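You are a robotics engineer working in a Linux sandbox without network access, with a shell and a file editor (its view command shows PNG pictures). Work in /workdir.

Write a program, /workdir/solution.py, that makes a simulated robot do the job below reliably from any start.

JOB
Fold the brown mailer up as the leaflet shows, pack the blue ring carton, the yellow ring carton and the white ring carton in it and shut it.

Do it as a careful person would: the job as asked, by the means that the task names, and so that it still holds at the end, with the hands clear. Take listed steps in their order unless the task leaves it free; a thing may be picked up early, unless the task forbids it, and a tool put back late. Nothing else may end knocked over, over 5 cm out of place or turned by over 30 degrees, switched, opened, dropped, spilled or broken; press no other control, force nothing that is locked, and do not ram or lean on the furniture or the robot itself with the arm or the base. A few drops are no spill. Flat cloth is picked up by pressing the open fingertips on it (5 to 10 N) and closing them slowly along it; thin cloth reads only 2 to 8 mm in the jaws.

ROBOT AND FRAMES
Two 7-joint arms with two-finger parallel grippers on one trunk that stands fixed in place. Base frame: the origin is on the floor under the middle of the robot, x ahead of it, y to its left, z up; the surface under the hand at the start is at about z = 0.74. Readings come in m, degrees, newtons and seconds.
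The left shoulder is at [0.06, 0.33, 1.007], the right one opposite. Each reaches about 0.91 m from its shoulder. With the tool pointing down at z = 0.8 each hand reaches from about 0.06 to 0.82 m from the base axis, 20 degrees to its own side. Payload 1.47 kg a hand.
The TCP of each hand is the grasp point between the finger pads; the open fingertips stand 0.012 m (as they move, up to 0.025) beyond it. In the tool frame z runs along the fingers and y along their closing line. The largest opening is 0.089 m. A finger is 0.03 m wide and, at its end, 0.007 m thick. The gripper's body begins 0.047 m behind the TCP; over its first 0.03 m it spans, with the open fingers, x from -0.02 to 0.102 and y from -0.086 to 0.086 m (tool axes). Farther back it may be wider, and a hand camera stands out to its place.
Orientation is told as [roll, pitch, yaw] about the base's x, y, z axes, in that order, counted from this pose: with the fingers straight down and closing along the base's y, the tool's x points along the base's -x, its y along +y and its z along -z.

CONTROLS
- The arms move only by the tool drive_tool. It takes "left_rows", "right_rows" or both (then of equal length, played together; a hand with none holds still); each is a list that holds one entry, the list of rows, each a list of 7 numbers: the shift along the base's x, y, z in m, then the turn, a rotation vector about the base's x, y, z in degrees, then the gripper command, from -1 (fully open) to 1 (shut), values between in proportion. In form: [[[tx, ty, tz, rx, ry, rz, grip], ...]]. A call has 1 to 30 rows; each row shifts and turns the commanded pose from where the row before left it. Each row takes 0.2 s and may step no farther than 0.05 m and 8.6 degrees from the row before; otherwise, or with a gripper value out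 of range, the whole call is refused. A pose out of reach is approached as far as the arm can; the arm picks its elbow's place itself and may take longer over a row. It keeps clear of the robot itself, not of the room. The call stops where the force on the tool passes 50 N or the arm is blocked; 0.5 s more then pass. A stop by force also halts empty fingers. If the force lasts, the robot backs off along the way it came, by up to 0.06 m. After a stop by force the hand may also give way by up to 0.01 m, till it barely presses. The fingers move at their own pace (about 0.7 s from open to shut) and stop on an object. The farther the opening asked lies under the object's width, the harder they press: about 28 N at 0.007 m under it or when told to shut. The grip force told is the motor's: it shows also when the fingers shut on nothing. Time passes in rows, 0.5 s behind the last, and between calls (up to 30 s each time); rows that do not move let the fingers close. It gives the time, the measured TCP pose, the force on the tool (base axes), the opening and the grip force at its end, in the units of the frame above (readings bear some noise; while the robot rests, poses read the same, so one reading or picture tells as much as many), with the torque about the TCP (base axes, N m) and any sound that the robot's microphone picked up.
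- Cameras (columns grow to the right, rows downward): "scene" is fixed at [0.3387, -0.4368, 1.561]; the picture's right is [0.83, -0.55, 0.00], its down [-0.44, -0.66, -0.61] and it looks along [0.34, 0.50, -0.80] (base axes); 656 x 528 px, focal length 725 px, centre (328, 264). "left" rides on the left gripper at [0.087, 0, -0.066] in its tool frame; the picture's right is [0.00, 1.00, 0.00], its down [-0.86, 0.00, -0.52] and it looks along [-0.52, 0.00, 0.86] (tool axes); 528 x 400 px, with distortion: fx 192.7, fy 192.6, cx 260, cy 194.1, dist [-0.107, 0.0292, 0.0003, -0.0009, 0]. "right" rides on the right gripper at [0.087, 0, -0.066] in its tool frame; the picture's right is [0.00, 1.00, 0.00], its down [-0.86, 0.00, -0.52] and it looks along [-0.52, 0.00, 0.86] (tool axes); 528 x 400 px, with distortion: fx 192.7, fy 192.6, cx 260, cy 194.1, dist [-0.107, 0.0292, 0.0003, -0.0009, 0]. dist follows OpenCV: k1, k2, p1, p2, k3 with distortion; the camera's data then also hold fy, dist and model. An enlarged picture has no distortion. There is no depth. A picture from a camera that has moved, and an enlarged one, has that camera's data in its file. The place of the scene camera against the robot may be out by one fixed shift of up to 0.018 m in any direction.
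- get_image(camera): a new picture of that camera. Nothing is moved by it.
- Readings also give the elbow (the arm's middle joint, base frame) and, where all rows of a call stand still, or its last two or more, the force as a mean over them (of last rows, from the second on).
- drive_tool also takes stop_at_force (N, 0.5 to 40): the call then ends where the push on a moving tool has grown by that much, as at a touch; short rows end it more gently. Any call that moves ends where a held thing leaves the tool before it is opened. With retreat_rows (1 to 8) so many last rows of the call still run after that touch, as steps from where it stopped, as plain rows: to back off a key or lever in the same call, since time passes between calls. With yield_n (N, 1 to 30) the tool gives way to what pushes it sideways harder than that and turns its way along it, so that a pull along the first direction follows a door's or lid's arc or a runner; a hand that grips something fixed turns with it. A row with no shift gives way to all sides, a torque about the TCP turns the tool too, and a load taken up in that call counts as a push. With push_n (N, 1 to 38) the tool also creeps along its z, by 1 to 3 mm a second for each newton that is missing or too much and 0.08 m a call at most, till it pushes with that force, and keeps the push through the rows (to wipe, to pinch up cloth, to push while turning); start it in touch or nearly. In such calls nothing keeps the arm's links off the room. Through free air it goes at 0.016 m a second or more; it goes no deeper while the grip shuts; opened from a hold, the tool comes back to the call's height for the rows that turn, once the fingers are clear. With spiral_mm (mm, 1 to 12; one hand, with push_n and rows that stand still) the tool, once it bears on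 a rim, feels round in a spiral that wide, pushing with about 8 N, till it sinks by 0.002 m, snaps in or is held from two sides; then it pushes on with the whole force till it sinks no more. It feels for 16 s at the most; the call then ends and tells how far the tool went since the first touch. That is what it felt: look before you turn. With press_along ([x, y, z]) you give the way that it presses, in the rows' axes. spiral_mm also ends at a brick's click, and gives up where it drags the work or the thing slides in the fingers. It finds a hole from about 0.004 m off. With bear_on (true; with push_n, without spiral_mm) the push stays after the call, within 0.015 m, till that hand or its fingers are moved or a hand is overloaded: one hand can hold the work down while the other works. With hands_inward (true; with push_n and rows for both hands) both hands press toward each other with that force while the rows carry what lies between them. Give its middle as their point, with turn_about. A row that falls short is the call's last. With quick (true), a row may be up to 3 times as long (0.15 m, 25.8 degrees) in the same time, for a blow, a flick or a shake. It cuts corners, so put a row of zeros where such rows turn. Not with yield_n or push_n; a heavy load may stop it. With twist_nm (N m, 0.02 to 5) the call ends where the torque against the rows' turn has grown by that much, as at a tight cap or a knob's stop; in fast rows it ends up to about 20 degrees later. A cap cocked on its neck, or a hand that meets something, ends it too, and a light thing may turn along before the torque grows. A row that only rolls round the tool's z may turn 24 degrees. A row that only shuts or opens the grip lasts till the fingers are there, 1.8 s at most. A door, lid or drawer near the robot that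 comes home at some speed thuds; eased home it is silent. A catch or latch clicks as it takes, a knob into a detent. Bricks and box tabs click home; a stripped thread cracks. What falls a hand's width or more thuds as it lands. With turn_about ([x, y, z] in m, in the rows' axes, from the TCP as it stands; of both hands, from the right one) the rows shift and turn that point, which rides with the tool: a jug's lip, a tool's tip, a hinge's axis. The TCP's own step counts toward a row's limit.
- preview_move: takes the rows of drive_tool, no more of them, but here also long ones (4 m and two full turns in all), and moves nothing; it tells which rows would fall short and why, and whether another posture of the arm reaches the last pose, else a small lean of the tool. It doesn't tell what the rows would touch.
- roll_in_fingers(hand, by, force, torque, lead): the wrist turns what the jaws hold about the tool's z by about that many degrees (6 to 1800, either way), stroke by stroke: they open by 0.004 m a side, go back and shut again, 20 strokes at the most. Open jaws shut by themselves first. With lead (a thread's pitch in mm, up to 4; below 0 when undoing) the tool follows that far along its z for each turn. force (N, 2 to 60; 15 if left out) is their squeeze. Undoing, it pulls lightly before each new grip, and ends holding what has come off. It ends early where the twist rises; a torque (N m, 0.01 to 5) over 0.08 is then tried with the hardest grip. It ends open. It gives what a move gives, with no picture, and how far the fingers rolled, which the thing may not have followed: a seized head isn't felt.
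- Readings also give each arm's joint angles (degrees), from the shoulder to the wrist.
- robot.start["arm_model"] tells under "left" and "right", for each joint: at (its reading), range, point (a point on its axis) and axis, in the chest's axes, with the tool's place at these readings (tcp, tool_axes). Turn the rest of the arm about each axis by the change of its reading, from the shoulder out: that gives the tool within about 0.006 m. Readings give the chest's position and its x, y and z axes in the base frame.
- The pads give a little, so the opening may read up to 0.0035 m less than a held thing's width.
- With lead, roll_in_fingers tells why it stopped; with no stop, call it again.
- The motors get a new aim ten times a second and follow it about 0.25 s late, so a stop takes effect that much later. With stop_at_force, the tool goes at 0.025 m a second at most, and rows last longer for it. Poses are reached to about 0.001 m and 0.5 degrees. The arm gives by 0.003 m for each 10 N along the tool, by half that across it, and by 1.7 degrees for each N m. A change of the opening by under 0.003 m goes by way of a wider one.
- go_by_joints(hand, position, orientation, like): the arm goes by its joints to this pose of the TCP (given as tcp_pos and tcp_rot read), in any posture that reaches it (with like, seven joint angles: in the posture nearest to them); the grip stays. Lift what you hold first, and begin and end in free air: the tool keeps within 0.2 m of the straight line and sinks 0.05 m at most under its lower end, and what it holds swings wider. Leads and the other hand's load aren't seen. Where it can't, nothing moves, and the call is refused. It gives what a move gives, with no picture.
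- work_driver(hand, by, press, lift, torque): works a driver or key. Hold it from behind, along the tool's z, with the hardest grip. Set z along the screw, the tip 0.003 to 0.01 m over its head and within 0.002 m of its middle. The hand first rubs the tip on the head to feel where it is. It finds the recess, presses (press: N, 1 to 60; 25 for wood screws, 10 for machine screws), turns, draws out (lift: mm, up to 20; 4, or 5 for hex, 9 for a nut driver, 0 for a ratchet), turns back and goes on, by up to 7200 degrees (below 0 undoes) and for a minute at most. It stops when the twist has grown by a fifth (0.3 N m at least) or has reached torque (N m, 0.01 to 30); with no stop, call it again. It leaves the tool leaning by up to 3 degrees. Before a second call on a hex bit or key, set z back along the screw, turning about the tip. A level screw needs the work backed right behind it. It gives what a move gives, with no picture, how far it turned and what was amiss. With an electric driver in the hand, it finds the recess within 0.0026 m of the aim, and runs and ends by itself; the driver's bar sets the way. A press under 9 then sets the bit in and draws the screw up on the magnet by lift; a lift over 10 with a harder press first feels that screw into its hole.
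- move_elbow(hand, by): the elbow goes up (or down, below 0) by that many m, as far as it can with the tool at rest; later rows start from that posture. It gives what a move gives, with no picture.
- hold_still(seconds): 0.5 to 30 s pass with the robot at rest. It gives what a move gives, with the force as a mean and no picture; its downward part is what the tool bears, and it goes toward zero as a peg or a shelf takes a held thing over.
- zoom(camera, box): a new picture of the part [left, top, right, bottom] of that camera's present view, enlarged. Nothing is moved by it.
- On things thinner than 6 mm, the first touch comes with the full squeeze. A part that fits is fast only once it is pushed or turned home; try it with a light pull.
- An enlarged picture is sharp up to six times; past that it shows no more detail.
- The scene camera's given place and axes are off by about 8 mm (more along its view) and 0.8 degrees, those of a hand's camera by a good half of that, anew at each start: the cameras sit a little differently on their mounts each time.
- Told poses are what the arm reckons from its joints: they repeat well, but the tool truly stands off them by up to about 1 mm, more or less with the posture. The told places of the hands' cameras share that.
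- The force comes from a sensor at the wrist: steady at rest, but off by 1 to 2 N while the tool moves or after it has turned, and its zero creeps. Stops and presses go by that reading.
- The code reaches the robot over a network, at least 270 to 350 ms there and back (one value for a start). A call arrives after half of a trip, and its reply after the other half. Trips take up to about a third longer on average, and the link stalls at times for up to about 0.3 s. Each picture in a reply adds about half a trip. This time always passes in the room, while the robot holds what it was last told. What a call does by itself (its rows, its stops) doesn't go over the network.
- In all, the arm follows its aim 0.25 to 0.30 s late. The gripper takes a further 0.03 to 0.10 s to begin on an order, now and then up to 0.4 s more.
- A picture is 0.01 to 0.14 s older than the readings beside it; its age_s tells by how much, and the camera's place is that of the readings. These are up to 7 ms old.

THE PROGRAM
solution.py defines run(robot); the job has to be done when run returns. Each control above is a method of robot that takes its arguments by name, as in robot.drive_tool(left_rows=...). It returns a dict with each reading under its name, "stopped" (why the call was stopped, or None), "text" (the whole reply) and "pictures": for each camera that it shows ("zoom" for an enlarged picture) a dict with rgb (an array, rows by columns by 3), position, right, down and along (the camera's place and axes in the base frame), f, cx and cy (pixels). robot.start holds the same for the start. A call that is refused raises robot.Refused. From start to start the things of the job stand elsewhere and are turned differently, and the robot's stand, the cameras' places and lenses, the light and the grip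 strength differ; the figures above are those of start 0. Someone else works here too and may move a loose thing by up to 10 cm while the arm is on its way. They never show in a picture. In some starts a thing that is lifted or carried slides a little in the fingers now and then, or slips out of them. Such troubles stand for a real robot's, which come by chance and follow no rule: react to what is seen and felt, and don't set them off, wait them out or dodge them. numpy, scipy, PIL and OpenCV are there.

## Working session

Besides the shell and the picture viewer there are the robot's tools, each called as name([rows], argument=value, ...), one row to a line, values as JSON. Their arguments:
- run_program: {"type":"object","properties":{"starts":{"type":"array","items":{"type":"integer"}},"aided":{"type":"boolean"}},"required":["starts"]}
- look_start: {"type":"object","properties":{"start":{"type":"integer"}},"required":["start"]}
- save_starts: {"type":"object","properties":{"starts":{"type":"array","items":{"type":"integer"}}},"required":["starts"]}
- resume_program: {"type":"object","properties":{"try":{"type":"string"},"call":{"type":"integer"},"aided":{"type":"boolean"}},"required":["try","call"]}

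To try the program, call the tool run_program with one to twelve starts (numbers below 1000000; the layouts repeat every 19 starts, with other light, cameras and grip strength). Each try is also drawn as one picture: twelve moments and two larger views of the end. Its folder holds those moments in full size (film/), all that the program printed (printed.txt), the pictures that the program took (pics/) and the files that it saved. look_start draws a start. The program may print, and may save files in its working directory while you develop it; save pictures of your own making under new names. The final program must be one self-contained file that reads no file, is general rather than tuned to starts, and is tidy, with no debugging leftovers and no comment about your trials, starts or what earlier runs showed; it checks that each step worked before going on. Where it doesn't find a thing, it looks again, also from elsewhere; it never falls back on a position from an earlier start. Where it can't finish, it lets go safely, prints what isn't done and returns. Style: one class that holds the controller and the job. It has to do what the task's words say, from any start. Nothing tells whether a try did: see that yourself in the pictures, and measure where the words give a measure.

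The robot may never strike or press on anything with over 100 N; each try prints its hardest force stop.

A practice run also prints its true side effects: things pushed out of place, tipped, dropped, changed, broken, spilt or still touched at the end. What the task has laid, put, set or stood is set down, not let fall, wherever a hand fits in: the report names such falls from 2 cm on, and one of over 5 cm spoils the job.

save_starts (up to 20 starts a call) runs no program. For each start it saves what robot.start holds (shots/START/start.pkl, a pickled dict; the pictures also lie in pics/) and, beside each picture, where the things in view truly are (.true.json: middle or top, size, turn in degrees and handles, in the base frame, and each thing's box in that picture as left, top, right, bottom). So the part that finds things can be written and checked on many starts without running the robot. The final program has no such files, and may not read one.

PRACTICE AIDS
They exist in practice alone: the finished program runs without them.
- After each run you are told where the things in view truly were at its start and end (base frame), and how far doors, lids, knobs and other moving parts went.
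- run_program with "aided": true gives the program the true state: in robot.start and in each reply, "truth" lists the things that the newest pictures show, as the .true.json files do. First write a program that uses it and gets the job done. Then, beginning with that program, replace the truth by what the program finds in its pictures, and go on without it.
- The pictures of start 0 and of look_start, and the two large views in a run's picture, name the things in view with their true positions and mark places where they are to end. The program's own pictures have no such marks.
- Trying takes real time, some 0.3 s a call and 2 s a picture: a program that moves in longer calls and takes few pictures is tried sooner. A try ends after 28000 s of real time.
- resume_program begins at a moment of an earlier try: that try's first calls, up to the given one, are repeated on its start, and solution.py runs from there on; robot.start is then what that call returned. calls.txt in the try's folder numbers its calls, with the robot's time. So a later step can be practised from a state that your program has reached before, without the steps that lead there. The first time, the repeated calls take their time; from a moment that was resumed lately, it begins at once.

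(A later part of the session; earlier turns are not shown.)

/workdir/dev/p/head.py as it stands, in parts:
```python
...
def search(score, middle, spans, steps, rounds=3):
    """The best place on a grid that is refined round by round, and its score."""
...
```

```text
truly, at the end (base frame, m): brown mailer inside top [0.501, 0.083, 0.743], turned -87.0 degrees; brown mailer right wall top middle [0.502, -0.01, 0.797], turned to 84.5 degrees (shut 90.0, open 0.0); brown mailer left wall top middle [0.492, 0.175, 0.797], turned to 76.2 degrees (shut 90.0, open 0.0); brown mailer right front ear middle [0.468, -0.011, 0.769], turned to 89.5 degrees (shut 90.0, open 0.0); brown mailer right outer wall middle [0.502, -0.013, 0.769], turned to 89.5 degrees (shut 90.0, open 0.0); brown mailer right lid wing middle [0.502, -0.002, 0.774], turned to 89.1 degrees (shut 90.0, open 0.0); brown mailer right inner wall middle [0.502, -0.006, 0.77], turned to 94.7 degrees (shut 90.0, open 0.0); brown mailer left outer wall middle [0.492, 0.179, 0.769], turned to 89.7 degrees (shut 90.0, open 0.0); brown mailer left front ear middle [0.458, 0.174, 0.769], turned to 89.5 degrees (shut 90.0, open 0.0); brown mailer left inner wall middle [0.492, 0.172, 0.771], turned to 102.8 degrees (shut 90.0, open 0.0); brown mailer left lid wing middle [0.492, 0.167, 0.774], turned to 90.1 degrees (shut 90.0, open 0.0); brown mailer lid middle [0.497, 0.083, 0.794], turned to 91.0 degrees (shut 90.0, open 0.0); brown mailer front wall middle [0.438, 0.08, 0.769], turned to 86.5 degrees (shut 90.0, open 0.0); brown mailer tuck flap middle [0.442, 0.08, 0.768], turned to 88.5 degrees (shut 90.0, open 0.0); brown mailer back wall middle [0.554, 0.086, 0.769], turned to 91.4 degrees (shut 90.0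, open 0.0); steel flask middle [0.615, 0.555, 0.807], turned -90.0 degrees
truly, parts that move: brown mailer right inner wall turns from 90 (shut) to 0 (open) degrees: 0 at the start, 0 to 110.2 on the way, 94.7 at the end; brown mailer right wall top turns from 90 (shut) to 0 (open) degrees: 0 at the start, 0 to 87 on the way, 84.5 at the end; brown mailer right back ear turns from 90 (shut) to 0 (open) degrees: 0 at the start, -27.1 to 155.2 on the way, 89.5 at the end; brown mailer right outer wall turns from 90 (shut) to 0 (open) degrees: -0 at the start, -0 to 90.5 on the way, 89.5 at the end; brown mailer right lid wing turns from 90 (shut) to 0 (open) degrees: 0 at the start, 0 to 172 on the way, 89.1 at the end; brown mailer right front ear turns from 90 (shut) to 0 (open) degrees: -0 at the start, -0 to 162.7 on the way, 89.5 at the end; brown mailer back wall turns from 90 (shut) to 0 (open) degrees: -0 at the start, -0.2 to 146.7 on the way, 91.4 at the end; brown mailer left inner wall turns from 90 (shut) to 0 (open) degrees: 0 at the start, 0 to 109.5 on the way, 102.8 at the end
The mailer is packed and shut.

start 6: the program ran to its end; ended at 907 s after 426 calls; force stops 0; side effects: none; picture: runs/037_start6/film.png
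truly, at the start (base frame, m): brown mailer middle [0.59, 0.048, 0.741], turned 55.0 degrees; blue ring carton middle [0.7, 0.361, 0.754], turned -112.0 degrees; brown mailer inside top [0.586, 0.05, 0.743], turned 55.0 degrees; yellow ring carton middle [0.53, 0.318, 0.754], turned 27.0 degrees; white ring carton middle [0.583, -0.233, 0.754], turned -174.0 degrees; brown mailer left inner wall middle [0.485, -0.104, 0.741], turned to 0.0 degrees (shut 90.0, open 0.0); brown mailer left wall top middle [0.502, -0.079, 0.741], turned to 0.0 degrees (shut 90.0, open 0.0); brown mailer left outer wall middle [0.52, -0.054, 0.741], turned to -0.0 degrees (shut 90.0, open 0.0); brown mailer left back ear middle [0.454, -0.002, 0.741], turned to 0.0 degrees (shut 90.0, open 0.0); brown mailer left front ear middle [0.592, -0.097, 0.741], turned to -0.0 degrees (shut 90.0, open 0.0); brown mailer left lid wing middle [0.391, 0.058, 0.741], turned to 0.0 degrees (shut 90.0, open 0.0); brown mailer back wall middle [0.52, 0.096, 0.741], turned to -0.0 degrees (shut 90.0, open 0.0); brown mailer tuck flap middle [0.385, 0.189, 0.741], turned to -0.0 degrees (shut 90.0, open 0.0); brown mailer front wall middle [0.659, 0.0, 0.741], turned to 0.0 degrees (shut 90.0, open 0.0); brown mailer lid middle [0.451, 0.143, 0.741], turned to -0.0 degrees (shut 90.0, open 0.0); brown mailer right lid wing middle [0.509, 0.23, 0.741], turned to 0.0 degrees (shut 90.0, open 0.0)
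truly, at the end (base frame, m): brown mailer middle [0.505, -0.166, 0.79], turned -73.0 degrees; blue ring carton middle [0.499, 0.444, 0.754], turned -144.0 degrees; brown mailer inside top [0.509, -0.165, 0.787], turned -73.0 degrees; yellow ring carton middle [0.499, 0.551, 0.754], turned 0.0 degrees; brown mailer front wall middle [0.485, -0.171, 0.863], turned to 56.3 degrees (shut 90.0, open 0.0); brown mailer right front ear middle [0.515, -0.285, 0.864], turned to -9.8 degrees (shut 90.0, open 0.0); brown mailer left front ear middle [0.48, -0.074, 0.852], turned to 83.4 degrees (shut 90.0, open 0.0); brown mailer right outer wall middle [0.541, -0.284, 0.79], turned to 0.2 degrees (shut 90.0, open 0.0); brown mailer right back ear middle [0.587, -0.25, 0.768], turned to 61.8 degrees (shut 90.0, open 0.0); brown mailer right wall top middle [0.55, -0.313, 0.79], turned to -0.2 degrees (shut 90.0, open 0.0); brown mailer right inner wall middle [0.559, -0.342, 0.791], turned to -0.1 degrees (shut 90.0, open 0.0); brown mailer right lid wing middle [0.672, -0.224, 0.751], turned to 8.7 degrees (shut 90.0, open 0.0); brown mailer back wall middle [0.561, -0.149, 0.746], turned to 66.6 degrees (shut 90.0, open 0.0); brown mailer lid middle [0.641, -0.125, 0.747], turned to -13.1 degrees (shut 90.0, open 0.0); brown mailer left outer wall middle [0.482, -0.048, 0.797], turned to 31.4 degrees (shut 90.0, open 0.0); brown mailer left back ear middle [0.528, -0.058, 0.77], turned to 79.7 degrees (shut 90.0, open 0.0)
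truly, parts that move: brown mailer left inner wall turns from 90 (shut) to 0 (open) degrees: 0 at the start, -1.2 to 6.2 on the way, -1.2 at the end; brown mailer left wall top turns from 90 (shut) to 0 (open) degrees: 0 at the start, -1.3 to 7.1 on the way, -1.2 at the end; brown mailer left outer wall turns from 90 (shut) to 0 (open) degrees: -0 at the start, -0 to 82.9 on the way, 31.4 at the end; brown mailer left back ear turns from 90 (shut) to 0 (open) degrees: 0 at the start, -9.2 to 157.3 on the way, 79.7 at the end; brown mailer left front ear turns from 90 (shut) to 0 (open) degrees: -0 at the start, -2 to 163.4 on the way, 83.4 at the end; brown mailer left lid wing turns from 90 (shut) to 0 (open) degrees: 0 at the start, 0 to 0 on the way, -0 at the end; brown mailer back wall turns from 90 (shut) to 0 (open) degrees: -0 at the start, -0.2 to 145.4 on the way, 66.6 at the end; brown mailer tuck flap turns from 90 (shut) to 0 (open) degrees: -0 at the start, -0 to -0 on the way, 0 at the end
Could not clear the yellow carton out of the way: stopped in row 7 (left hand): the held thing left the tool; the commanded pose is now the measured one
Could not draw back: the carton slipped out of the fingers
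Could not clear the white carton out of the way: stopped in row 10 (right hand): the held thing left the tool; the commanded pose is now the measured one
Could not draw back: the carton slipped out of the fingers
Could not raise and roll the left side wall: the back stands at only 70 degrees
Could not draw back: the carton met something on its way down
Could not raise and roll the left side wall: the mailer is not to be seen as it should be
Could not draw back: the white carton is not to be seen
Could not raise and roll the left side wall: the mailer is not to be seen as it should be
Could not raise and roll the left side wall: the mailer is not to be seen as it should be
Could not raise and roll the left side wall: the mailer is not to be seen as it should be
Not done: raise and roll the left side wall; raise and roll the right side wall; pack the blue carton; pack the yellow carton; pack the white carton; fold the right wing; bend the tuck flap; fold the left wing; shut the lid

start 8: the program ran to its end; ended at 1188 s after 548 calls; force stops 0; side effects: none; picture: runs/037_start8/film.png
truly, at the start (base frame, m): brown mailer middle [0.675, -0.036, 0.741], turned 52.0 degrees; blue ring carton middle [0.593, 0.309, 0.754], turned 45.0 degrees; brown mailer inside top [0.672, -0.033, 0.743], turned 52.0 degrees; yellow ring carton middle [0.771, 0.264, 0.754], turned 45.0 degrees; white ring carton middle [0.58, -0.287, 0.754], turned 145.0 degrees; brown mailer left back ear middle [0.536, -0.076, 0.741], turned to 0.0 degrees (shut 90.0, open 0.0); brown mailer left lid wing middle [0.477, -0.012, 0.741], turned to 0.0 degrees (shut 90.0, open 0.0); brown mailer left inner wall middle [0.56, -0.181, 0.741], turned to 0.0 degrees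 (shut 90.0, open 0.0); brown mailer left wall top middle [0.579, -0.157, 0.741], turned to 0.0 degrees (shut 90.0, open 0.0); brown mailer left outer wall middle [0.598, -0.133, 0.741], turned to -0.0 degrees (shut 90.0, open 0.0); brown mailer tuck flap middle [0.48, 0.118, 0.741], turned to -0.0 degrees (shut 90.0, open 0.0); brown mailer back wall middle [0.608, 0.017, 0.741], turned to -0.0 degrees (shut 90.0, open 0.0); brown mailer lid middle [0.543, 0.069, 0.741], turned to -0.0 degrees (shut 90.0, open 0.0); brown mailer right lid wing middle [0.607, 0.152, 0.741], turned to 0.0 degrees (shut 90.0, open 0.0); brown mailer left front ear middle [0.667, -0.18, 0.741], turned to -0.0 degrees (shut 90.0, open 0.0); brown mailer right back ear middle [0.682, 0.108, 0.741], turned to 0.0 degrees (shut 90.0, open 0.0)
truly, at the end (base frame, m): brown mailer right wall top middle [0.564, -0.085, 0.797], turned to 87.9 degrees (shut 90.0, open 0.0); brown mailer left wall top middle [0.566, 0.1, 0.797], turned to 86.9 degrees (shut 90.0, open 0.0); brown mailer right outer wall middle [0.564, -0.089, 0.769], turned to 89.5 degrees (shut 90.0, open 0.0); brown mailer right lid wing middle [0.564, -0.077, 0.774], turned to 88.9 degrees (shut 90.0, open 0.0); brown mailer right inner wall middle [0.564, -0.081, 0.77], turned to 91.3 degrees (shut 90.0, open 0.0); brown mailer left outer wall middle [0.566, 0.104, 0.769], turned to 89.5 degrees (shut 90.0, open 0.0); brown mailer left lid wing middle [0.565, 0.092, 0.774], turned to 88.9 degrees (shut 90.0, open 0.0); brown mailer left inner wall middle [0.566, 0.096, 0.77], turned to 92.3 degrees (shut 90.0, open 0.0); brown mailer lid middle [0.565, 0.008, 0.794], turned to 91.0 degrees (shut 90.0, open 0.0); brown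 mailer front wall middle [0.506, 0.008, 0.769], turned to 88.6 degrees (shut 90.0, open 0.0); brown mailer tuck flap middle [0.51, 0.008, 0.768], turned to 88.6 degrees (shut 90.0, open 0.0); brown mailer back wall middle [0.621, 0.007, 0.769], turned to 91.4 degrees (shut 90.0, open 0.0); steel flask middle [0.715, 0.505, 0.807], turned -90.0 degrees
truly, parts that move: brown mailer left back ear turns from 90 (shut) to 0 (open) degrees: 0 at the start, -7 to 156 on the way, 89.5 at the end; brown mailer left lid wing turns from 90 (shut) to 0 (open) degrees: 0 at the start, 0 to 172 on the way, 88.9 at the end; brown mailer left inner wall turns from 90 (shut) to 0 (open) degrees: 0 at the start, 0 to 107.5 on the way, 92.3 at the end; brown mailer left wall top turns from 90 (shut) to 0 (open) degrees: 0 at the start, -0.2 to 89.4 on the way, 86.9 at the end; brown mailer left outer wall turns from 90 (shut) to 0 (open) degrees: -0 at the start, -0 to 90.4 on the way, 89.5 at the end; brown mailer tuck flap turns from 90 (shut) to 0 (open) degrees: -0 at the start, -0.1 to 103.7 on the way, 88.6 at the end; brown mailer back wall turns from 90 (shut) to 0 (open) degrees: -0 at the start, -0.3 to 143.8 on the way, 91.4 at the end; brown mailer lid turns from 90 (shut) to 0 (open) degrees: -0 at the start, -33.9 to 91 on the way, 91 at the end
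Could not raise and roll the left side wall: the back stands at only 70 degrees
Could not raise and roll the left side wall: the back stands at only 70 degrees
The mailer is packed and shut.

start 12: the program ran to its end; ended at 1024 s after 463 calls; force stops 0; side effects: none; picture: runs/037_start12/film.png
truly, at the start (base frame, m): brown mailer middle [0.573, 0.036, 0.741], turned -55.0 degrees; blue ring carton middle [0.723, 0.304, 0.754], turned -106.0 degrees; brown mailer inside top [0.576, 0.038, 0.743], turned -55.0 degrees; yellow ring carton middle [0.601, 0.381, 0.754], turned -71.0 degrees; white ring carton middle [0.645, -0.299, 0.754], turned -105.0 degrees; brown mailer right front ear middle [0.573, -0.108, 0.741], turned to -0.0 degrees (shut 90.0, open 0.0); brown mailer front wall middle [0.504, -0.013, 0.741], turned to 0.0 degrees (shut 90.0, open 0.0); brown mailer right outer wall middle [0.645, -0.065, 0.741], turned to -0.0 degrees (shut 90.0, open 0.0); brown mailer right wall top middle [0.662, -0.09, 0.741], turned to 0.0 degrees (shut 90.0, open 0.0); brown mailer right inner wall middle [0.68, -0.115, 0.741], turned to 0.0 degrees (shut 90.0, open 0.0); brown mailer right back ear middle [0.71, -0.012, 0.741], turned to 0.0 degrees (shut 90.0, open 0.0); brown mailer left front ear middle [0.437, 0.084, 0.741], turned to -0.0 degrees (shut 90.0, open 0.0); brown mailer back wall middle [0.643, 0.085, 0.741], turned to -0.0 degrees (shut 90.0, open 0.0); brown mailer left inner wall middle [0.467, 0.187, 0.741], turned to 0.0 degrees (shut 90.0, open 0.0); brown mailer left wall top middle [0.484, 0.162, 0.741], turned to 0.0 degrees (shut 90.0, open 0.0); brown mailer left outer wall middle [0.502, 0.137,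 0.741], turned to -0.0 degrees (shut 90.0, open 0.0)
truly, at the end (base frame, m): brown mailer inside top [0.551, 0.038, 0.743], turned -85.0 degrees; brown mailer right wall top middle [0.554, -0.055, 0.797], turned to 88.3 degrees (shut 90.0, open 0.0); brown mailer left wall top middle [0.539, 0.13, 0.797], turned to 81.7 degrees (shut 90.0, open 0.0); brown mailer right outer wall middle [0.554, -0.058, 0.769], turned to 89.5 degrees (shut 90.0, open 0.0); brown mailer right lid wing middle [0.553, -0.047, 0.774], turned to 89.7 degrees (shut 90.0, open 0.0); brown mailer right inner wall middle [0.554, -0.051, 0.77], turned to 91.0 degrees (shut 90.0, open 0.0); brown mailer left outer wall middle [0.539, 0.133, 0.769], turned to 89.5 degrees (shut 90.0, open 0.0); brown mailer left lid wing middle [0.539, 0.122, 0.774], turned to 89.1 degrees (shut 90.0, open 0.0); brown mailer left inner wall middle [0.539, 0.126, 0.77], turned to 97.5 degrees (shut 90.0, open 0.0); brown mailer lid middle [0.547, 0.038, 0.794], turned to 90.7 degrees (shut 90.0, open 0.0); brown mailer front wall middle [0.489, 0.033, 0.769], turned to 89.0 degrees (shut 90.0, open 0.0); brown mailer tuck flap middle [0.492, 0.033, 0.768], turned to 88.8 degrees (shut 90.0, open 0.0); brown mailer back wall middle [0.603, 0.042, 0.769], turned to 91.4 degrees (shut 90.0, open 0.0); steel flask middle [0.665, 0.505, 0.807], turned -90.0 degrees
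truly, parts that move: brown mailer right front ear turns from 90 (shut) to 0 (open) degrees: -0 at the start, -0.5 to 166.5 on the way, 89.5 at the end; brown mailer front wall turns from 90 (shut) to 0 (open) degrees: 0 at the start, -3.1 to 134.5 on the way, 89 at the end; brown mailer right outer wall turns from 90 (shut) to 0 (open) degrees: -0 at the start, -0 to 90.4 on the way, 89.5 at the end; brown mailer right wall top turns from 90 (shut) to 0 (open) degrees: 0 at the start, 0 to 98.6 on the way, 88.3 at the end; brown mailer right inner wall turns from 90 (shut) to 0 (open) degrees: 0 at the start, 0 to 108 on the way, 91 at the end; brown mailer right back ear turns from 90 (shut) to 0 (open) degrees: 0 at the start, -21.5 to 154.1 on the way, 89.5 at the end; brown mailer left front ear turns from 90 (shut) to 0 (open) degrees: -0 at the start, -0.5 to 160.4 on the way, 89.5 at the end; brown mailer back wall turns from 90 (shut) to 0 (open) degrees: -0 at the start, -0.3 to 144.8 on the way, 91.4 at the end
Could not clear the white carton out of the way: stopped in row 15 (right hand): the held thing left the tool; the commanded pose is now the measured one
Could not raise and roll the left side wall: the back stands at only 70 degrees
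The mailer is packed and shut.

start 14: the program ran to its end; ended at 1060 s after 483 calls; force stops 0; side effects: none; picture: runs/037_start14/film.png
truly, at the start (base frame, m): brown mailer middle [0.603, 0.13, 0.741], turned -154.0 degrees; blue ring carton middle [0.753, 0.283, 0.754], turned 115.0 degrees; brown mailer inside top [0.605, 0.126, 0.743], turned -154.0 degrees; yellow ring carton middle [0.562, 0.31, 0.754], turned 115.0 degrees; white ring carton middle [0.598, -0.275, 0.754], turned -160.0 degrees; brown mailer right lid wing middle [0.582, -0.069, 0.741], turned to 0.0 degrees (shut 90.0, open 0.0); brown mailer right back ear middle [0.533, 0.003, 0.741], turned to 0.0 degrees (shut 90.0, open 0.0); brown mailer right inner wall middle [0.437, 0.049, 0.741], turned to -0.0 degrees (shut 90.0, open 0.0); brown mailer right wall top middle [0.464, 0.062, 0.741], turned to -0.0 degrees (shut 90.0, open 0.0); brown mailer right outer wall middle [0.492, 0.076, 0.741], turned to -0.0 degrees (shut 90.0, open 0.0); brown mailer lid middle [0.676, -0.022, 0.741], turned to -0.0 degrees (shut 90.0, open 0.0); brown mailer right front ear middle [0.46, 0.154, 0.741], turned to -0.0 degrees (shut 90.0, open 0.0); brown mailer back wall middle [0.64, 0.053, 0.741], turned to -0.0 degrees (shut 90.0, open 0.0); brown mailer tuck flap middle [0.711, -0.094, 0.741], turned to -0.0 degrees (shut 90.0, open 0.0); brown mailer front wall middle [0.566, 0.206, 0.741], turned to 0.0 degrees (shut 90.0, open 0.0); brown mailer left lid wing middle [0.771, 0.022, 0.741], turned to 0.0 degrees (shut 90.0, open 0.0)
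truly, at the end (base frame, m): brown mailer right wall top middle [0.535, -0.095, 0.797], turned to 88.2 degrees (shut 90.0, open 0.0); brown mailer right outer wall middle [0.535, -0.098, 0.769], turned to 89.5 degrees (shut 90.0, open 0.0); brown mailer left wall top middle [0.537, 0.091, 0.797], turned to 87.4 degrees (shut 90.0, open 0.0); brown mailer right lid wing middle [0.535, -0.087, 0.774], turned to 89.8 degrees (shut 90.0, open 0.0); brown mailer right inner wall middle [0.535, -0.091, 0.77], turned to 91.0 degrees (shut 90.0, open 0.0); brown mailer left outer wall middle [0.537, 0.094, 0.769], turned to 89.5 degrees (shut 90.0, open 0.0); brown mailer left lid wing middle [0.537, 0.083, 0.774], turned to 89.4 degrees (shut 90.0, open 0.0); brown mailer left inner wall middle [0.537, 0.087, 0.77], turned to 91.8 degrees (shut 90.0, open 0.0); brown mailer lid middle [0.536, -0.002, 0.795], turned to 90.6 degrees (shut 90.0, open 0.0); brown mailer tuck flap middle [0.481, -0.002, 0.769], turned to 88.9 degrees (shut 90.0, open 0.0); brown mailer front wall middle [0.478, -0.002, 0.769], turned to 89.0 degrees (shut 90.0, open 0.0); brown mailer back wall middle [0.593, -0.003, 0.769], turned to 91.4 degrees (shut 90.0, open 0.0); steel flask middle [0.665, 0.505, 0.807], turned -90.0 degrees
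truly, parts that move: brown mailer right lid wing turns from 90 (shut) to 0 (open) degrees: 0 at the start, 0 to 171.5 on the way, 89.8 at the end; brown mailer right back ear turns from 90 (shut) to 0 (open) degrees: 0 at the start, -26 to 156.4 on the way, 89.5 at the end; brown mailer right inner wall turns from 90 (shut) to 0 (open) degrees: -0 at the start, -0 to 107.4 on the way, 91 at the end; brown mailer right wall top turns from 90 (shut) to 0 (open) degrees: -0 at the start, -0 to 93.9 on the way, 88.2 at the end; brown mailer right outer wall turns from 90 (shut) to 0 (open) degrees: -0 at the start, -0 to 90.5 on the way, 89.5 at the end; brown mailer lid turns from 90 (shut) to 0 (open) degrees: -0 at the start, -36.5 to 90.6 on the way, 90.6 at the end; brown mailer right front ear turns from 90 (shut) to 0 (open) degrees: -0 at the start, -2.1 to 167 on the way, 89.5 at the end; brown mailer back wall turns from 90 (shut) to 0 (open) degrees: -0 at the start, -0.2 to 146.3 on the way, 91.4 at the end
Could not raise and roll the left side wall: the back stands at only 65 degrees
Could not pack the yellow carton: the fingers don't hold the carton by its sides
The mailer is packed and shut.

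start 17: the program ran to its end; ended at 921 s after 426 calls; force stops 0; side effects: none; picture: runs/037_start17/film.png
truly, at the start (base frame, m): brown mailer middle [0.52, -0.053, 0.742], turned -88.0 degrees; blue ring carton middle [0.551, 0.239, 0.754], turned 35.0 degrees; brown mailer inside top [0.524, -0.053, 0.743], turned -88.0 degrees; yellow ring carton middle [0.675, 0.116, 0.754], turned 172.0 degrees; white ring carton middle [0.726, -0.304, 0.754], turned 83.0 degrees; brown mailer right front ear middle [0.441, -0.174, 0.741], turned to 0.0 degrees (shut 90.0, open 0.0); brown mailer left inner wall middle [0.513, 0.131, 0.742], turned to 0.0 degrees (shut 90.0, open 0.0); brown mailer left wall top middle [0.514, 0.101, 0.742], turned to 0.0 degrees (shut 90.0, open 0.0); brown mailer left front ear middle [0.432, 0.061, 0.742], turned to 0.0 degrees (shut 90.0, open 0.0); brown mailer left outer wall middle [0.515, 0.07, 0.742], turned to 0.0 degrees (shut 90.0, open 0.0); brown mailer right wall top middle [0.526, -0.208, 0.742], turned to 0.0 degrees (shut 90.0, open 0.0); brown mailer right inner wall middle [0.527, -0.238, 0.742], turned to 0.0 degrees (shut 90.0, open 0.0); brown mailer right outer wall middle [0.524, -0.177, 0.742], turned to 0.0 degrees (shut 90.0, open 0.0); brown mailer front wall middle [0.435, -0.057, 0.741], turned to 0.0 degrees (shut 90.0, open 0.0); brown mailer left back ear middle [0.599, 0.067, 0.742], turned to 0.0 degrees (shut 90.0, open 0.0); brown mailer right back ear middle [0.608, -0.168, 0.742], turned to 0.0 degrees (shut 90.0, open 0.0)
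truly, at the end (base frame, m): brown mailer inside top [0.501, -0.001, 0.743], turned -85.0 degrees; brown mailer right wall top middle [0.505, -0.094, 0.797], turned to 87.5 degrees (shut 90.0, open 0.0); brown mailer left wall top middle [0.489, 0.091, 0.797], turned to 88.4 degrees (shut 90.0, open 0.0); brown mailer right front ear middle [0.472, -0.096, 0.768], turned to 89.5 degrees (shut 90.0, open 0.0); brown mailer right outer wall middle [0.505, -0.097, 0.769], turned to 89.5 degrees (shut 90.0, open 0.0); brown mailer right inner wall middle [0.505, -0.09, 0.77], turned to 91.7 degrees (shut 90.0, open 0.0); brown mailer right lid wing middle [0.504, -0.084, 0.774], turned to 93.4 degrees (shut 90.0, open 0.0); brown mailer left outer wall middle [0.488, 0.094, 0.769], turned to 89.5 degrees (shut 90.0, open 0.0); brown mailer left lid wing middle [0.489, 0.083, 0.774], turned to 89.7 degrees (shut 90.0, open 0.0); brown mailer left inner wall middle [0.489, 0.087, 0.77], turned to 90.9 degrees (shut 90.0, open 0.0); brown mailer lid middle [0.497, -0.001, 0.794], turned to 91.0 degrees (shut 90.0, open 0.0); brown mailer front wall middle [0.439, -0.006, 0.769], turned to 88.4 degrees (shut 90.0, open 0.0); brown mailer tuck flap middle [0.442, -0.006, 0.768], turned to 88.6 degrees (shut 90.0, open 0.0); brown mailer back wall middle [0.554, 0.004, 0.769], turned to 91.4 degrees (shut 90.0, open 0.0); steel flask middle [0.615, 0.405, 0.807], turned -90.0 degrees; sprue base middle [0.615, 0.59, 0.793], turned -90.0 degrees
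truly, parts that move: brown mailer right front ear turns from 90 (shut) to 0 (open) degrees: 0 at the start, 0 to 164.1 on the way, 89.5 at the end; brown mailer left inner wall turns from 90 (shut) to 0 (open) degrees: 0 at the start, 0 to 106.9 on the way, 90.9 at the end; brown mailer left wall top turns from 90 (shut) to 0 (open) degrees: 0 at the start, 0 to 91.6 on the way, 88.4 at the end; brown mailer left front ear turns from 90 (shut) to 0 (open) degrees: 0 at the start, 0 to 164.3 on the way, 89.5 at the end; brown mailer left outer wall turns from 90 (shut) to 0 (open) degrees: 0 at the start, 0 to 90.4 on the way, 89.5 at the end; brown mailer right wall top turns from 90 (shut) to 0 (open) degrees: 0 at the start, 0 to 88.9 on the way, 87.5 at the end; brown mailer right inner wall turns from 90 (shut) to 0 (open) degrees: 0 at the start, 0 to 107.6 on the way, 91.7 at the end; brown mailer right outer wall turns from 90 (shut) to 0 (open) degrees: 0 at the start, 0 to 90.4 on the way, 89.5 at the end
Could not pack the white carton: the fingers don't hold the carton by its sides
The mailer is packed and shut.

start 18: the program ran to its end; ended at 938 s after 415 calls; force stops 0; side effects: none; picture: runs/037_start18/film.png
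truly, at the start (base frame, m): brown mailer middle [0.571, 0.066, 0.741], turned -120.0 degrees; blue ring carton middle [0.546, 0.335, 0.754], turned 27.0 degrees; brown mailer inside top [0.574, 0.064, 0.743], turned -120.0 degrees; yellow ring carton middle [0.716, 0.325, 0.754], turned 28.0 degrees; white ring carton middle [0.631, -0.203, 0.754], turned -23.0 degrees; brown mailer right inner wall middle [0.477, -0.093, 0.741], turned to 0.0 degrees (shut 90.0, open 0.0); brown mailer right wall top middle [0.492, -0.067, 0.741], turned to 0.0 degrees (shut 90.0, open 0.0); brown mailer right outer wall middle [0.508, -0.04, 0.741], turned to -0.0 degrees (shut 90.0, open 0.0); brown mailer right front ear middle [0.439, 0.007, 0.741], turned to -0.0 degrees (shut 90.0, open 0.0); brown mailer right back ear middle [0.583, -0.078, 0.741], turned to 0.0 degrees (shut 90.0, open 0.0); brown mailer right lid wing middle [0.664, -0.11, 0.741], turned to 0.0 degrees (shut 90.0, open 0.0); brown mailer front wall middle [0.498, 0.109, 0.741], turned to 0.0 degrees (shut 90.0, open 0.0); brown mailer back wall middle [0.644, 0.023, 0.741], turned to -0.0 degrees (shut 90.0, open 0.0); brown mailer left front ear middle [0.558, 0.21, 0.741], turned to -0.0 degrees (shut 90.0, open 0.0); brown mailer lid middle [0.716, -0.019, 0.741], turned to -0.0 degrees (shut 90.0, open 0.0); brown mailer left outer wall middle [0.633, 0.173, 0.741], turned to -0.0 degrees (shut 90.0, open 0.0)
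truly, at the end (base frame, m): brown mailer inside top [0.548, 0.071, 0.743], turned -87.0 degrees; brown mailer right wall top middle [0.548, -0.021, 0.797], turned to 86.5 degrees (shut 90.0, open 0.0); brown mailer left wall top middle [0.539, 0.164, 0.797], turned to 88.1 degrees (shut 90.0, open 0.0); brown mailer right outer wall middle [0.548, -0.025, 0.769], turned to 89.5 degrees (shut 90.0, open 0.0); brown mailer left outer wall middle [0.539, 0.167, 0.769], turned to 89.5 degrees (shut 90.0, open 0.0); brown mailer right lid wing middle [0.548, -0.014, 0.774], turned to 88.9 degrees (shut 90.0, open 0.0); brown mailer right inner wall middle [0.548, -0.018, 0.77], turned to 92.7 degrees (shut 90.0, open 0.0); brown mailer left lid wing middle [0.54, 0.156, 0.774], turned to 88.9 degrees (shut 90.0, open 0.0); brown mailer left inner wall middle [0.54, 0.16, 0.77], turned to 91.2 degrees (shut 90.0, open 0.0); brown mailer lid middle [0.544, 0.071, 0.794], turned to 91.0 degrees (shut 90.0, open 0.0); brown mailer front wall middle [0.486, 0.068, 0.769], turned to 88.3 degrees (shut 90.0, open 0.0); brown mailer tuck flap middle [0.489, 0.068, 0.768], turned to 88.5 degrees (shut 90.0, open 0.0); brown mailer back wall middle [0.601, 0.074, 0.769], turned to 91.4 degrees (shut 90.0, open 0.0); steel flask middle [0.665, 0.555, 0.807], turned -90.0 degrees
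truly, parts that move: brown mailer right inner wall turns from 90 (shut) to 0 (open) degrees: 0 at the start, 0 to 108.3 on the way, 92.7 at the end; brown mailer right wall top turns from 90 (shut) to 0 (open) degrees: 0 at the start, 0 to 97.3 on the way, 86.5 at the end; brown mailer right outer wall turns from 90 (shut) to 0 (open) degrees: -0 at the start, -0 to 90.4 on the way, 89.5 at the end; brown mailer right front ear turns from 90 (shut) to 0 (open) degrees: -0 at the start, -3.6 to 165.7 on the way, 89.5 at the end; brown mailer right back ear turns from 90 (shut) to 0 (open) degrees: 0 at the start, -19.8 to 155.4 on the way, 89.5 at the end; brown mailer right lid wing turns from 90 (shut) to 0 (open) degrees: 0 at the start, 0 to 169.3 on the way, 88.9 at the end; brown mailer front wall turns from 90 (shut) to 0 (open) degrees: 0 at the start, -2.9 to 136.8 on the way, 88.3 at the end; brown mailer back wall turns from 90 (shut) to 0 (open) degrees: -0 at the start, -0.2 to 144.1 on the way, 91.4 at the end
The mailer is packed and shut.
```

```bash
cd /workdir/runs; for n in 0 2 4 5 8; do echo "--$n"; grep -A3 -E 'make_first_side_wall\+8' 037_start$n/log.txt | grep fold | tr '\n' ' '; grep -m2 -E "fold \('(lid|back)'" 037_start$n/log.txt | tr '\n' ' '; echo; done; for n in 1 3 14 17; do echo "--$n"; grep -B6 "TROUBLE the fingers don't" 037_start$n/log.txt | cut -c1-150; grep -A12 "TROUBLE the fingers don't" 037_start$n/log.txt | grep '  carton'; done
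```

```text
--0
  fold ('front', 0) 90 true 88.7   fold ('back', 0) 70 true 88.7   fold ('front', 0) 90 true 88.1   fold ('back', 0) 85 true 88.2   fold ('back', 0) 75 true 79.5   fold ('lid', 0) 0 true -11.2 
--2
  fold ('front', 0) 90 true 88.3   fold ('back', 0) 65 true 88.1   fold ('front', 0) 90 true 88.4   fold ('back', 0) 60 true 88.2   fold ('front', 0) 90 true 88.9   fold ('back', 0) 70 true 88.9   fold ('front', 0) 90 true 87.6   fold ('back', 0) 70 true 87.5   fold ('front', 0) 90 true 88.7   fold ('back', 0) 65 true 88.6   fold ('back', 0) 75 true 80.5   fold ('lid', 0) 5 true -12.2 
--4
  fold ('front', 0) 90 true 89.5   fold ('back', 0) 75 true 87.2   fold ('back', 0) 75 true 80.0   fold ('lid', 0) 0 true -12.7 
--5
  fold ('front', 0) 90 true 82.9   fold ('back', 0) 80 true 88.4   fold ('back', 0) 75 true 80.3   fold ('lid', 0) 0 true -13.8 
--8
  fold ('front', 0) 90 true 84.4   fold ('back', 0) 70 true 87.8   fold ('front', 0) 90 true 88.5   fold ('back', 0) 70 true 88.2   fold ('front', 0) 90 true 87.8   fold ('back', 0) 75 true 87.7   fold ('back', 0) 75 true 78.7   fold ('lid', 0) 0 true -11.2 
--1
14 approach+4:travel t36 L(-301 106 102)f(0 0 0) 
  carton blue (538 314 10) (38, 60, 28) 0.66 err(-0.8 -2.1 0.0)
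16 pick+2:travel t38 L(-297 104 76)f(0 0 0)w63.9 
17 pick+2:travel t42 L(-297 104 13)f(0 0 0)w63.9 b(582 257 754 187 0) 
18 pick+3:grip t43 L(-297 104 13)f(0 0 0)w30.0 
19 pick+5:grip t45 L(-297 104 13)f(0 0 0)w63.9 
TROUBLE the fingers don't hold the carton by its sides
  carton blue (582 255 8) (38, 60, 28) 0.66 err(0.2 -2.3 0.5)
  carton blue (582 255 8) (38, 60, 28) 0.67 err(-0.1 -2.3 0.5)
--3
278 approach+4:travel t625 R(361 45 102)f(0 0 0) 
  carton white (591 -292 -71) (38, 60, 28) 0.81 err(0.6 1.3 0.2)
280 pick+2:travel t628 R(359 44 75)f(0 0 0)w64.1 w(653 -317 754 110 0) 
281 pick+2:travel t631 R(359 44 13)f(0 0 0)w64.1 
282 pick+3:grip t633 R(359 45 12)f(0 0 0)w29.9 
283 pick+5:grip t634 R(358 45 13)f(0 0 0)w64.1 
TROUBLE the fingers don't hold the carton by its sides
  carton white (654 -316 -70) (38, 60, 28) 0.75 err(0.9 0.9 0.0)
--14
322 approach+4:travel t727 L(-472 -11 102)f(0 0 0) 
  carton yellow (499 486 89) (38, 60, 28) 0.58 err(0.5 -1.1 -0.8)
324 pick+2:travel t729 L(-472 -12 76)f(0 0 0)w63.6 y(483 456 754 -90 0) 
325 pick+2:travel t733 L(-472 -12 12)f(0 0 0)w63.6 y(465 420 754 270 0) 
326 pick+3:grip t734 L(-472 -12 13)f(0 0 0)w29.7 
327 pick+5:grip t735 L(-472 -12 13)f(0 0 0)w63.6 
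TROUBLE the fingers don't hold the carton by its sides
  carton yellow (464 418 90) (38, 60, 28) 0.79 err(-0.7 -2.4 0.0)
--17
284 approach+4:travel t625 R(363 -90 102)f(0 0 0) 
  carton white (448 -380 -90) (38, 60, 28) 0.81 err(-1.0 1.9 0.0)
286 pick+2:travel t627 R(363 -90 75)f(0 0 0)w64.1 w(462 -321 754 90 0) 
287 pick+2:travel t631 R(362 -90 13)f(0 0 0)w64.1 
288 pick+3:grip t632 R(362 -90 12)f(0 0 0)w29.9 
289 pick+5:grip t633 R(362 -90 13)f(0 0 0)w64.1 
TROUBLE the fingers don't hold the carton by its sides
  carton white (462 -319 -90) (38, 60, 28) 0.89 err(0.0 2.3 0.0)
```

```bash
cd /workdir/runs; for n in 3 5; do echo "--$n"; awk '/roll_side_wall\+4/{f=1} f{print}' 037_start$n/log.txt | grep -E '[LR][ti]=|==|click' | cut -c1-175; done
```

```text
--3
177 roll_side_wall+4 t408 L(-92 -3 15)f(1 0 2)w10.8 R(93 3 2)f(1 -2 20)w3.2 Lt=69 Li=109 
178 roll_side_wall+5:grip t410 L(-92 -3 15)f(2 2 2)w9.4 R(93 3 2)f(1 -1 19)w3.2 Li=111 
179 roll_side_wall+12:grip t412 L(-92 -3 14)f(2 -1 -1)w11.9 R(93 3 2)f(1 -2 19)w3.2 M(1 3 2)-0/0 Lt=67 
180 roll_side_wall+14 t414 L(-92 28 24)f(2 -1 0)w10.1 R(92 3 3)f(-1 0 17)w3.2 M(1 4 2)-0/0 Lt=65 Li=114 
181 roll_side_wall+15:press t417 L(-92 27 16)f(2 0 21)w10.1 R(92 3 3)f(0 0 18)w3.2 M(1 4 1)-0/0 Lt=72 Li=108 
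182 roll_side_wall+15:press t418 L(-92 27 15)f(1 -1 22)w10.4 R(92 3 2)f(-1 0 18)w3.2 Lt=76 Li=103 
183 roll_side_wall+16 t420 L(-93 27 23)f(3 1 -1)w10.1 R(92 3 3)f(1 -1 19)w3.2 M(0 4 3)-0/1 Lt=71 Li=109 
184 roll_side_wall+14 t422 L(-93 27 24)f(1 -1 0)w10.1 R(92 3 3)f(-1 0 18)w3.2 M(0 5 2)-0/0 Lt=68 Li=111 
185 roll_side_wall+15:press t425 L(-93 28 15)f(1 1 23)w10.4 R(92 3 3)f(-1 1 17)w3.2 M(0 5 1)-0/0 Lt=79 Li=100 
186 roll_side_wall+15:press t426 L(-93 27 14)f(0 -1 27)w10.4 R(92 3 2)f(-1 1 17)w3.2 Lo=90 Lt=80 Li=99  [click, click]
187 roll_side_wall+16 t428 L(-92 27 23)f(3 0 -2)w10.4 R(92 3 3)f(0 0 17)w3.2 M(0 4 4)-0/1 Lt=79 Li=100 
== raise and roll the right side wall 194
197 hold_side_wall+2 t446 L(-93 -3 26)f(0 0 0)w9.7 M(0 1 2)-0/0 Li=101 
203 lift_side_wall+8 t460 L(-93 -3 26)f(0 0 0)w9.7 R(140 -3 84)f(1 0 0)w59.8 M(0 1 3)-0/1 Rfe=89 Rbe=88 Ro=84 Rt=7 Ri=6 
204 roll_side_wall+3 t463 R(82 -3 56)f(2 0 2)w60.8 M(0 1 2)-0/0 Rfe=90 Rbe=90 Ro=90 Rt=72 Ri=12 
205 roll_side_wall+4 t468 R(88 -2 17)f(-2 1 6)w20.9 M(1 1 1)-0/0 Ro=89 Rt=89 Ri=74 
207 roll_side_wall+8 t472 R(92 -3 18)f(1 1 4)w9.4 M(-1 0 1)-0/0 Ro=90 Rt=70 Ri=111 
208 roll_side_wall+12:grip t474 R(92 -3 17)f(1 0 0)w12.2 M(0 0 2)-0/0 Ri=109 
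209 roll_side_wall+14 t477 R(90 26 28)f(2 -6 6)w11.9 M(-2 9 2)4/0 Rt=69 
210 roll_side_wall+15:press t479 R(90 28 15)f(0 0 14)w11.5 M(-1 7 2)4/0 Rt=80 Ri=100  [click, click]
211 roll_side_wall+15:press t481 R(90 28 14)f(3 -7 23)w11.5 Rt=85 Ri=95 
213 roll_side_wall+19 t485 R(91 -3 25)f(0 0 0)w29.9 M(0 1 2)-0/0 Rt=84 
215 roll_side_wall+20:let_go t488 L(-93 -4 27)f(0 0 0)w29.9 R(90 -4 26)f(0 -1 0)w29.9 M(-1 1 1)-0/0 Lt=78 
== pack the blue carton 219
== pack the yellow carton 254
== pack the white carton 274
== fold the right wing 316
319 hold_side_wall+2 t701 L(-92 -28 35)f(-1 0 0)w9.7 M(1 -1 1)-0/0 Li=103 
335 fold_wing+16:let_go t737 L(-93 -28 36)f(0 0 0)w29.9 M(0 1 1)-0/0 Lt=76 
== bend the tuck flap 341
344 hold_side_wall+2 t754 R(93 -28 35)f(1 0 0)w9.7 Ri=96 
356 bend_flap+10:let_go t783 R(93 -28 36)f(0 0 0)w29.9 M(1 1 1)-0/0 Rt=83 
== fold the left wing 360
363 hold_side_wall+2 t796 R(93 -28 35)f(1 -1 0)w9.7 M(0 1 1)-0/0 Ri=98 
380 fold_wing+16:let_go t834 R(95 -28 37)f(0 0 0)w29.9 M(3 1 1)-0/0 Rt=82 
== shut the lid 386
--5
197 roll_side_wall+4 t469 L(-91 -4 15)f(3 0 2)w10.5 R(92 3 3)f(2 -3 21)w3.1 Lt=69 Li=109 
198 roll_side_wall+5:grip t471 L(-92 -4 15)f(2 -2 3)w9.2 R(92 3 3)f(2 -3 21)w3.1 Lt=71 
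199 roll_side_wall+12:grip t472 L(-93 -4 13)f(1 0 0)w12.2 R(92 3 3)f(2 -3 21)w3.1 Lt=72 Li=108 
201 roll_side_wall+15:press t477 L(-92 27 14)f(0 -1 22)w9.5 R(92 3 3)f(1 -1 20)w3.1 Lt=81 Li=100  [click, click]
202 roll_side_wall+16 t479 L(-92 27 23)f(1 -1 -3)w9.9 R(92 3 3)f(1 0 19)w3.1 M(0 4 2)-0/1 Lt=79 Li=101 
== raise and roll the right side wall 209
212 hold_side_wall+2 t496 L(-92 -3 26)f(0 0 0)w9.5 M(1 -1 2)-1/0 Li=102 
218 lift_side_wall+8 t510 L(-92 -2 25)f(0 0 2)w9.5 R(139 -2 84)f(1 0 0)w59.5 M(1 0 2)-1/0 Rbe=89 Ro=85 Rt=7 Ri=6 
219 roll_side_wall+3 t513 R(82 -2 56)f(1 0 2)w60.5 M(1 0 1)0/0 Rfe=90 Rbe=90 Ro=90 Rt=72 Ri=12 
220 roll_side_wall+4 t518 R(89 -2 17)f(1 0 8)w17.3 Ro=89 Rt=77 Ri=92 
221 roll_side_wall+5:grip t520 R(93 -1 18)f(4 -2 9)w9.2 M(0 0 1)0/0 Ro=90 Rt=70 Ri=110 
222 roll_side_wall+12:grip t522 R(92 -3 13)f(0 0 0)w12.2 M(1 0 2)-1/0 Rt=72 Ri=107 
223 roll_side_wall+14 t525 R(92 28 23)f(2 0 0)w10.5 M(0 1 2)0/0 Rt=74 Ri=105 
224 roll_side_wall+15:press t527 R(92 28 14)f(0 2 19)w10.9 Rt=85 Ri=94  [click, click]
225 roll_side_wall+15:press t529 R(92 28 14)f(1 1 24)w11.2 Rt=87 Ri=92 
229 roll_side_wall+20:let_go t536 L(-91 -2 26)f(0 0 0)w29.9 R(90 -4 25)f(0 0 0)w29.6 M(1 1 1)-1/0 Lt=77 
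== pack the blue carton 233
== pack the yellow carton 252
== pack the white carton 272
== fold the right wing 292
295 hold_side_wall+2 t670 L(-93 -28 34)f(-1 0 0)w9.5 M(0 0 2)-0/0 Li=103 
== bend the tuck flap 317
320 hold_side_wall+2 t723 R(93 -28 35)f(1 0 0)w9.5 M(0 1 1)-0/0 Ri=94 
332 bend_flap+10:let_go t752 R(93 -28 36)f(0 0 0)w29.9 M(-1 1 1)-0/0 Rt=86 
== fold the left wing 336
339 hold_side_wall+2 t764 R(93 -27 35)f(1 0 0)w9.5 Ri=95 
355 fold_wing+16:let_go t802 R(92 -27 36)f(0 0 0)w29.6 M(-1 0 1)-0/0 Rt=85 
== shut the lid 361
370 shut_lid+6 t838 L(-10 -36 128)f(0 2 0)w29.9 lid=46 tuck=69 Lt=76 
```

```bash
cd /workdir/dev; cat > st.py <<'E'
import re,sys,glob
def rows(f):
    S={}
    for l in open(f):
        for k,v in re.findall(r'(\w+)=(-?\d+) ',l+' '): S[k]=int(v)
        yield l,dict(S)
if __name__=='__main__':
  for d in sorted(sum((glob.glob(f'/workdir/runs/{r}_start*') for r in sys.argv[1:]),[])):
    out=''; sd=None
    for l,S in rows(d+'/log.txt'):
        if l.startswith('== raise and roll'): sd=l.split()[5][0].upper(); out+=' ||'
        m=re.search(r'roll_side_wall\+(\d+)(:\w+)?',l)
        if m and sd:
            k=int(m[1]); w=re.search(sd+r'\([^)]*\)f\((\S+) (\S+) (\S+)\)(w[\d.]+)?',l)
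            if k==3: out+=f" F{S['F']} B{S['B']}"
            elif m[2]==':press': out+=f" p{w[3]}:{S[sd+'t']}/{S[sd+'i']}"
            elif k in(4,5,8): out+=f" {w[4]}:{S[sd+'t']}/{S[sd+'i']}"
            if 'click' in l: out+='*'
    print(d.split('/')[-1].replace('_start','_'),out,'END',*(S.get(k) for k in ('Lt','Rt','F')))
E
python st.py 035 037
```

```text
035_1  END None None 1
035_10  || F69 B88 w78.7:38/52 w78.7:40/52 w77.6:38/51 w77.6:38/51 w77.1:38/51 w77.1:36/51 F89 B89 w11.2:54/122 w9.1:58/121 p21:81/99* p28:86/95 || F88 B88 w20.0:85/80 w9.6:74/106* p16:87/93 p22:89/91 END 77 88 89
035_11  || F89 B86 w18.8:82/85 w18.5:82/86 w9.2:72/108* p23:88/93 p25:89/91 || F88 B86 w19.9:86/79 w19.9:86/79 w15.1:73/98 w9.2:76/104* p20:87/93 p25:91/90 END 88 89 89
035_13  || F89 B84 w18.4:81/86 w17.7:79/90 w9.2:72/108* p17:85/95 p22:87/93 || F89 B84 w19.2:82/84 w9.2:71/109* p19:85/95 p28:90/90 END 84 86 89
035_14  || F89 B88 w19.3:83/84 w9.2:71/109* p21:88/92 p25:91/90 || END 87 None 89
035_15  || F88 B89 w20.7:89/75 w20.7:89/76 w9.2:72/108* p19:86/95 p27:90/90 || F88 B88 w22.7:95/66 w19.9:86/79 w9.2:73/107* p27:87/93 p24:90/90 END 88 88 89
035_16  END None None None
035_4  || F89 B89 w20.4:86/78 w19.6:85/81 w9.2:72/108* p21:87/93 p27:91/90 || END 88 None 89
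035_6  || F91 B88 w20.3:86/79 w9.1:73/107* p20:89/91 p25:92/88 || END 88 None 91
035_7  || F89 B89 w21.3:90/73 w20.7:89/75 w9.2:73/108* p19:87/93 p25:91/90 || F89 B88 w20.4:88/76 w9.5:74/106* p16:86/95 p22:89/92 END 88 87 88
035_8  || F88 B88 w18.3:81/87 w9.3:72/109* p16:87/94 p25:89/92 || F88 B88 w19.5:84/82 w16.8:77/93 w9.3:79/102* p14:87/94 p22:89/92 END 88 87 87
035_9  || F89 B88 w16.7:77/92 w15.1:74/98 w9.2:74/107* p20:89/91 p23:91/90 || F89 B88 w16.7:76/94 w9.2:70/110* p19:88/91 p24:90/90 END 87 88 89
037_0  || F88 B88 w18.2:80/88 w9.1:74/106* p22:88/92 p26:90/91 || F88 B88 w21.7:94/67 w21.7:94/68 w9.1:71/109* p21:88/93 p28:91/90 END 88 88 89
037_1  || F86 B89 w20.4:88/77 w20.4:88/78 w9.3:72/108* p22:88/92 p26:91/89 || F86 B89 w22.8:95/66 w22.8:95/67 w9.3:70/110* p21:89/92 p24:89/92 END 88 87 89
037_12  || F92 B92 w9.4:69/111 w9.4:69/111 p19:68/112 p23:69/110 p20:85/95* p25:88/93 || F92 B91 w22.3:95/66 w22.3:95/66 w22.3:95/67 w9.4:72/108* p18:86/94 p27:90/90 END 82 89 89
037_14  || F90 B90 w19.9:86/79 w19.3:83/83 w9.2:74/106* p17:88/92 p21:90/90 || F89 B90 w22.4:94/67 w20.7:89/75 w9.2:73/107* p21:88/93 p28:90/91 END 88 89 89
037_17  || F88 B88 w16.5:76/95 w9.6:73/107* p21:88/92 p28:92/89 || F88 B88 w20.9:87/77 w20.0:85/80 w9.3:73/108* p21:88/92 p23:89/90 END 89 88 88
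037_18  || F88 B88 w23.1:98/62 w23.1:98/63 w9.2:72/109* p20:88/92 p25:90/90 || F88 B88 w23.1:97/63 w22.9:95/66 w9.2:72/108* p14:87/94 p14:87/94 p20:87/94 END 88 87 88
037_2  || END 1 None 71
037_3  || F89 B82 w10.8:69/109 w9.4:69/111 p21:72/108 p22:76/103 p23:79/100 p27:80/99* || F89 B82 w20.9:89/74 w20.9:89/74 w9.4:70/111 p14:80/100* p23:85/95 END 76 82 89
037_4  || F89 B87 w19.2:83/83 w18.8:83/84 w9.2:72/108* p21:88/92 p24:90/90 || F89 B87 w22.8:95/66 w22.8:94/68 w9.2:71/109* p21:87/92 p25:90/90 END 87 88 89
037_5  || F83 B88 w10.5:69/109 w9.2:71/109 p22:81/100* || F83 B88 w17.3:77/92 w9.2:70/110 p19:85/94* p24:87/92 END 76 85 87
037_6  || END 0 None 56
037_8  || F88 B88 w19.2:84/81 w18.0:81/87 w9.3:73/108* p14:88/93 p22:89/91 || F88 B88 w22.8:95/65 w22.5:95/66 w9.3:72/109* p16:86/94 p24:90/90 END 87 88 89
```

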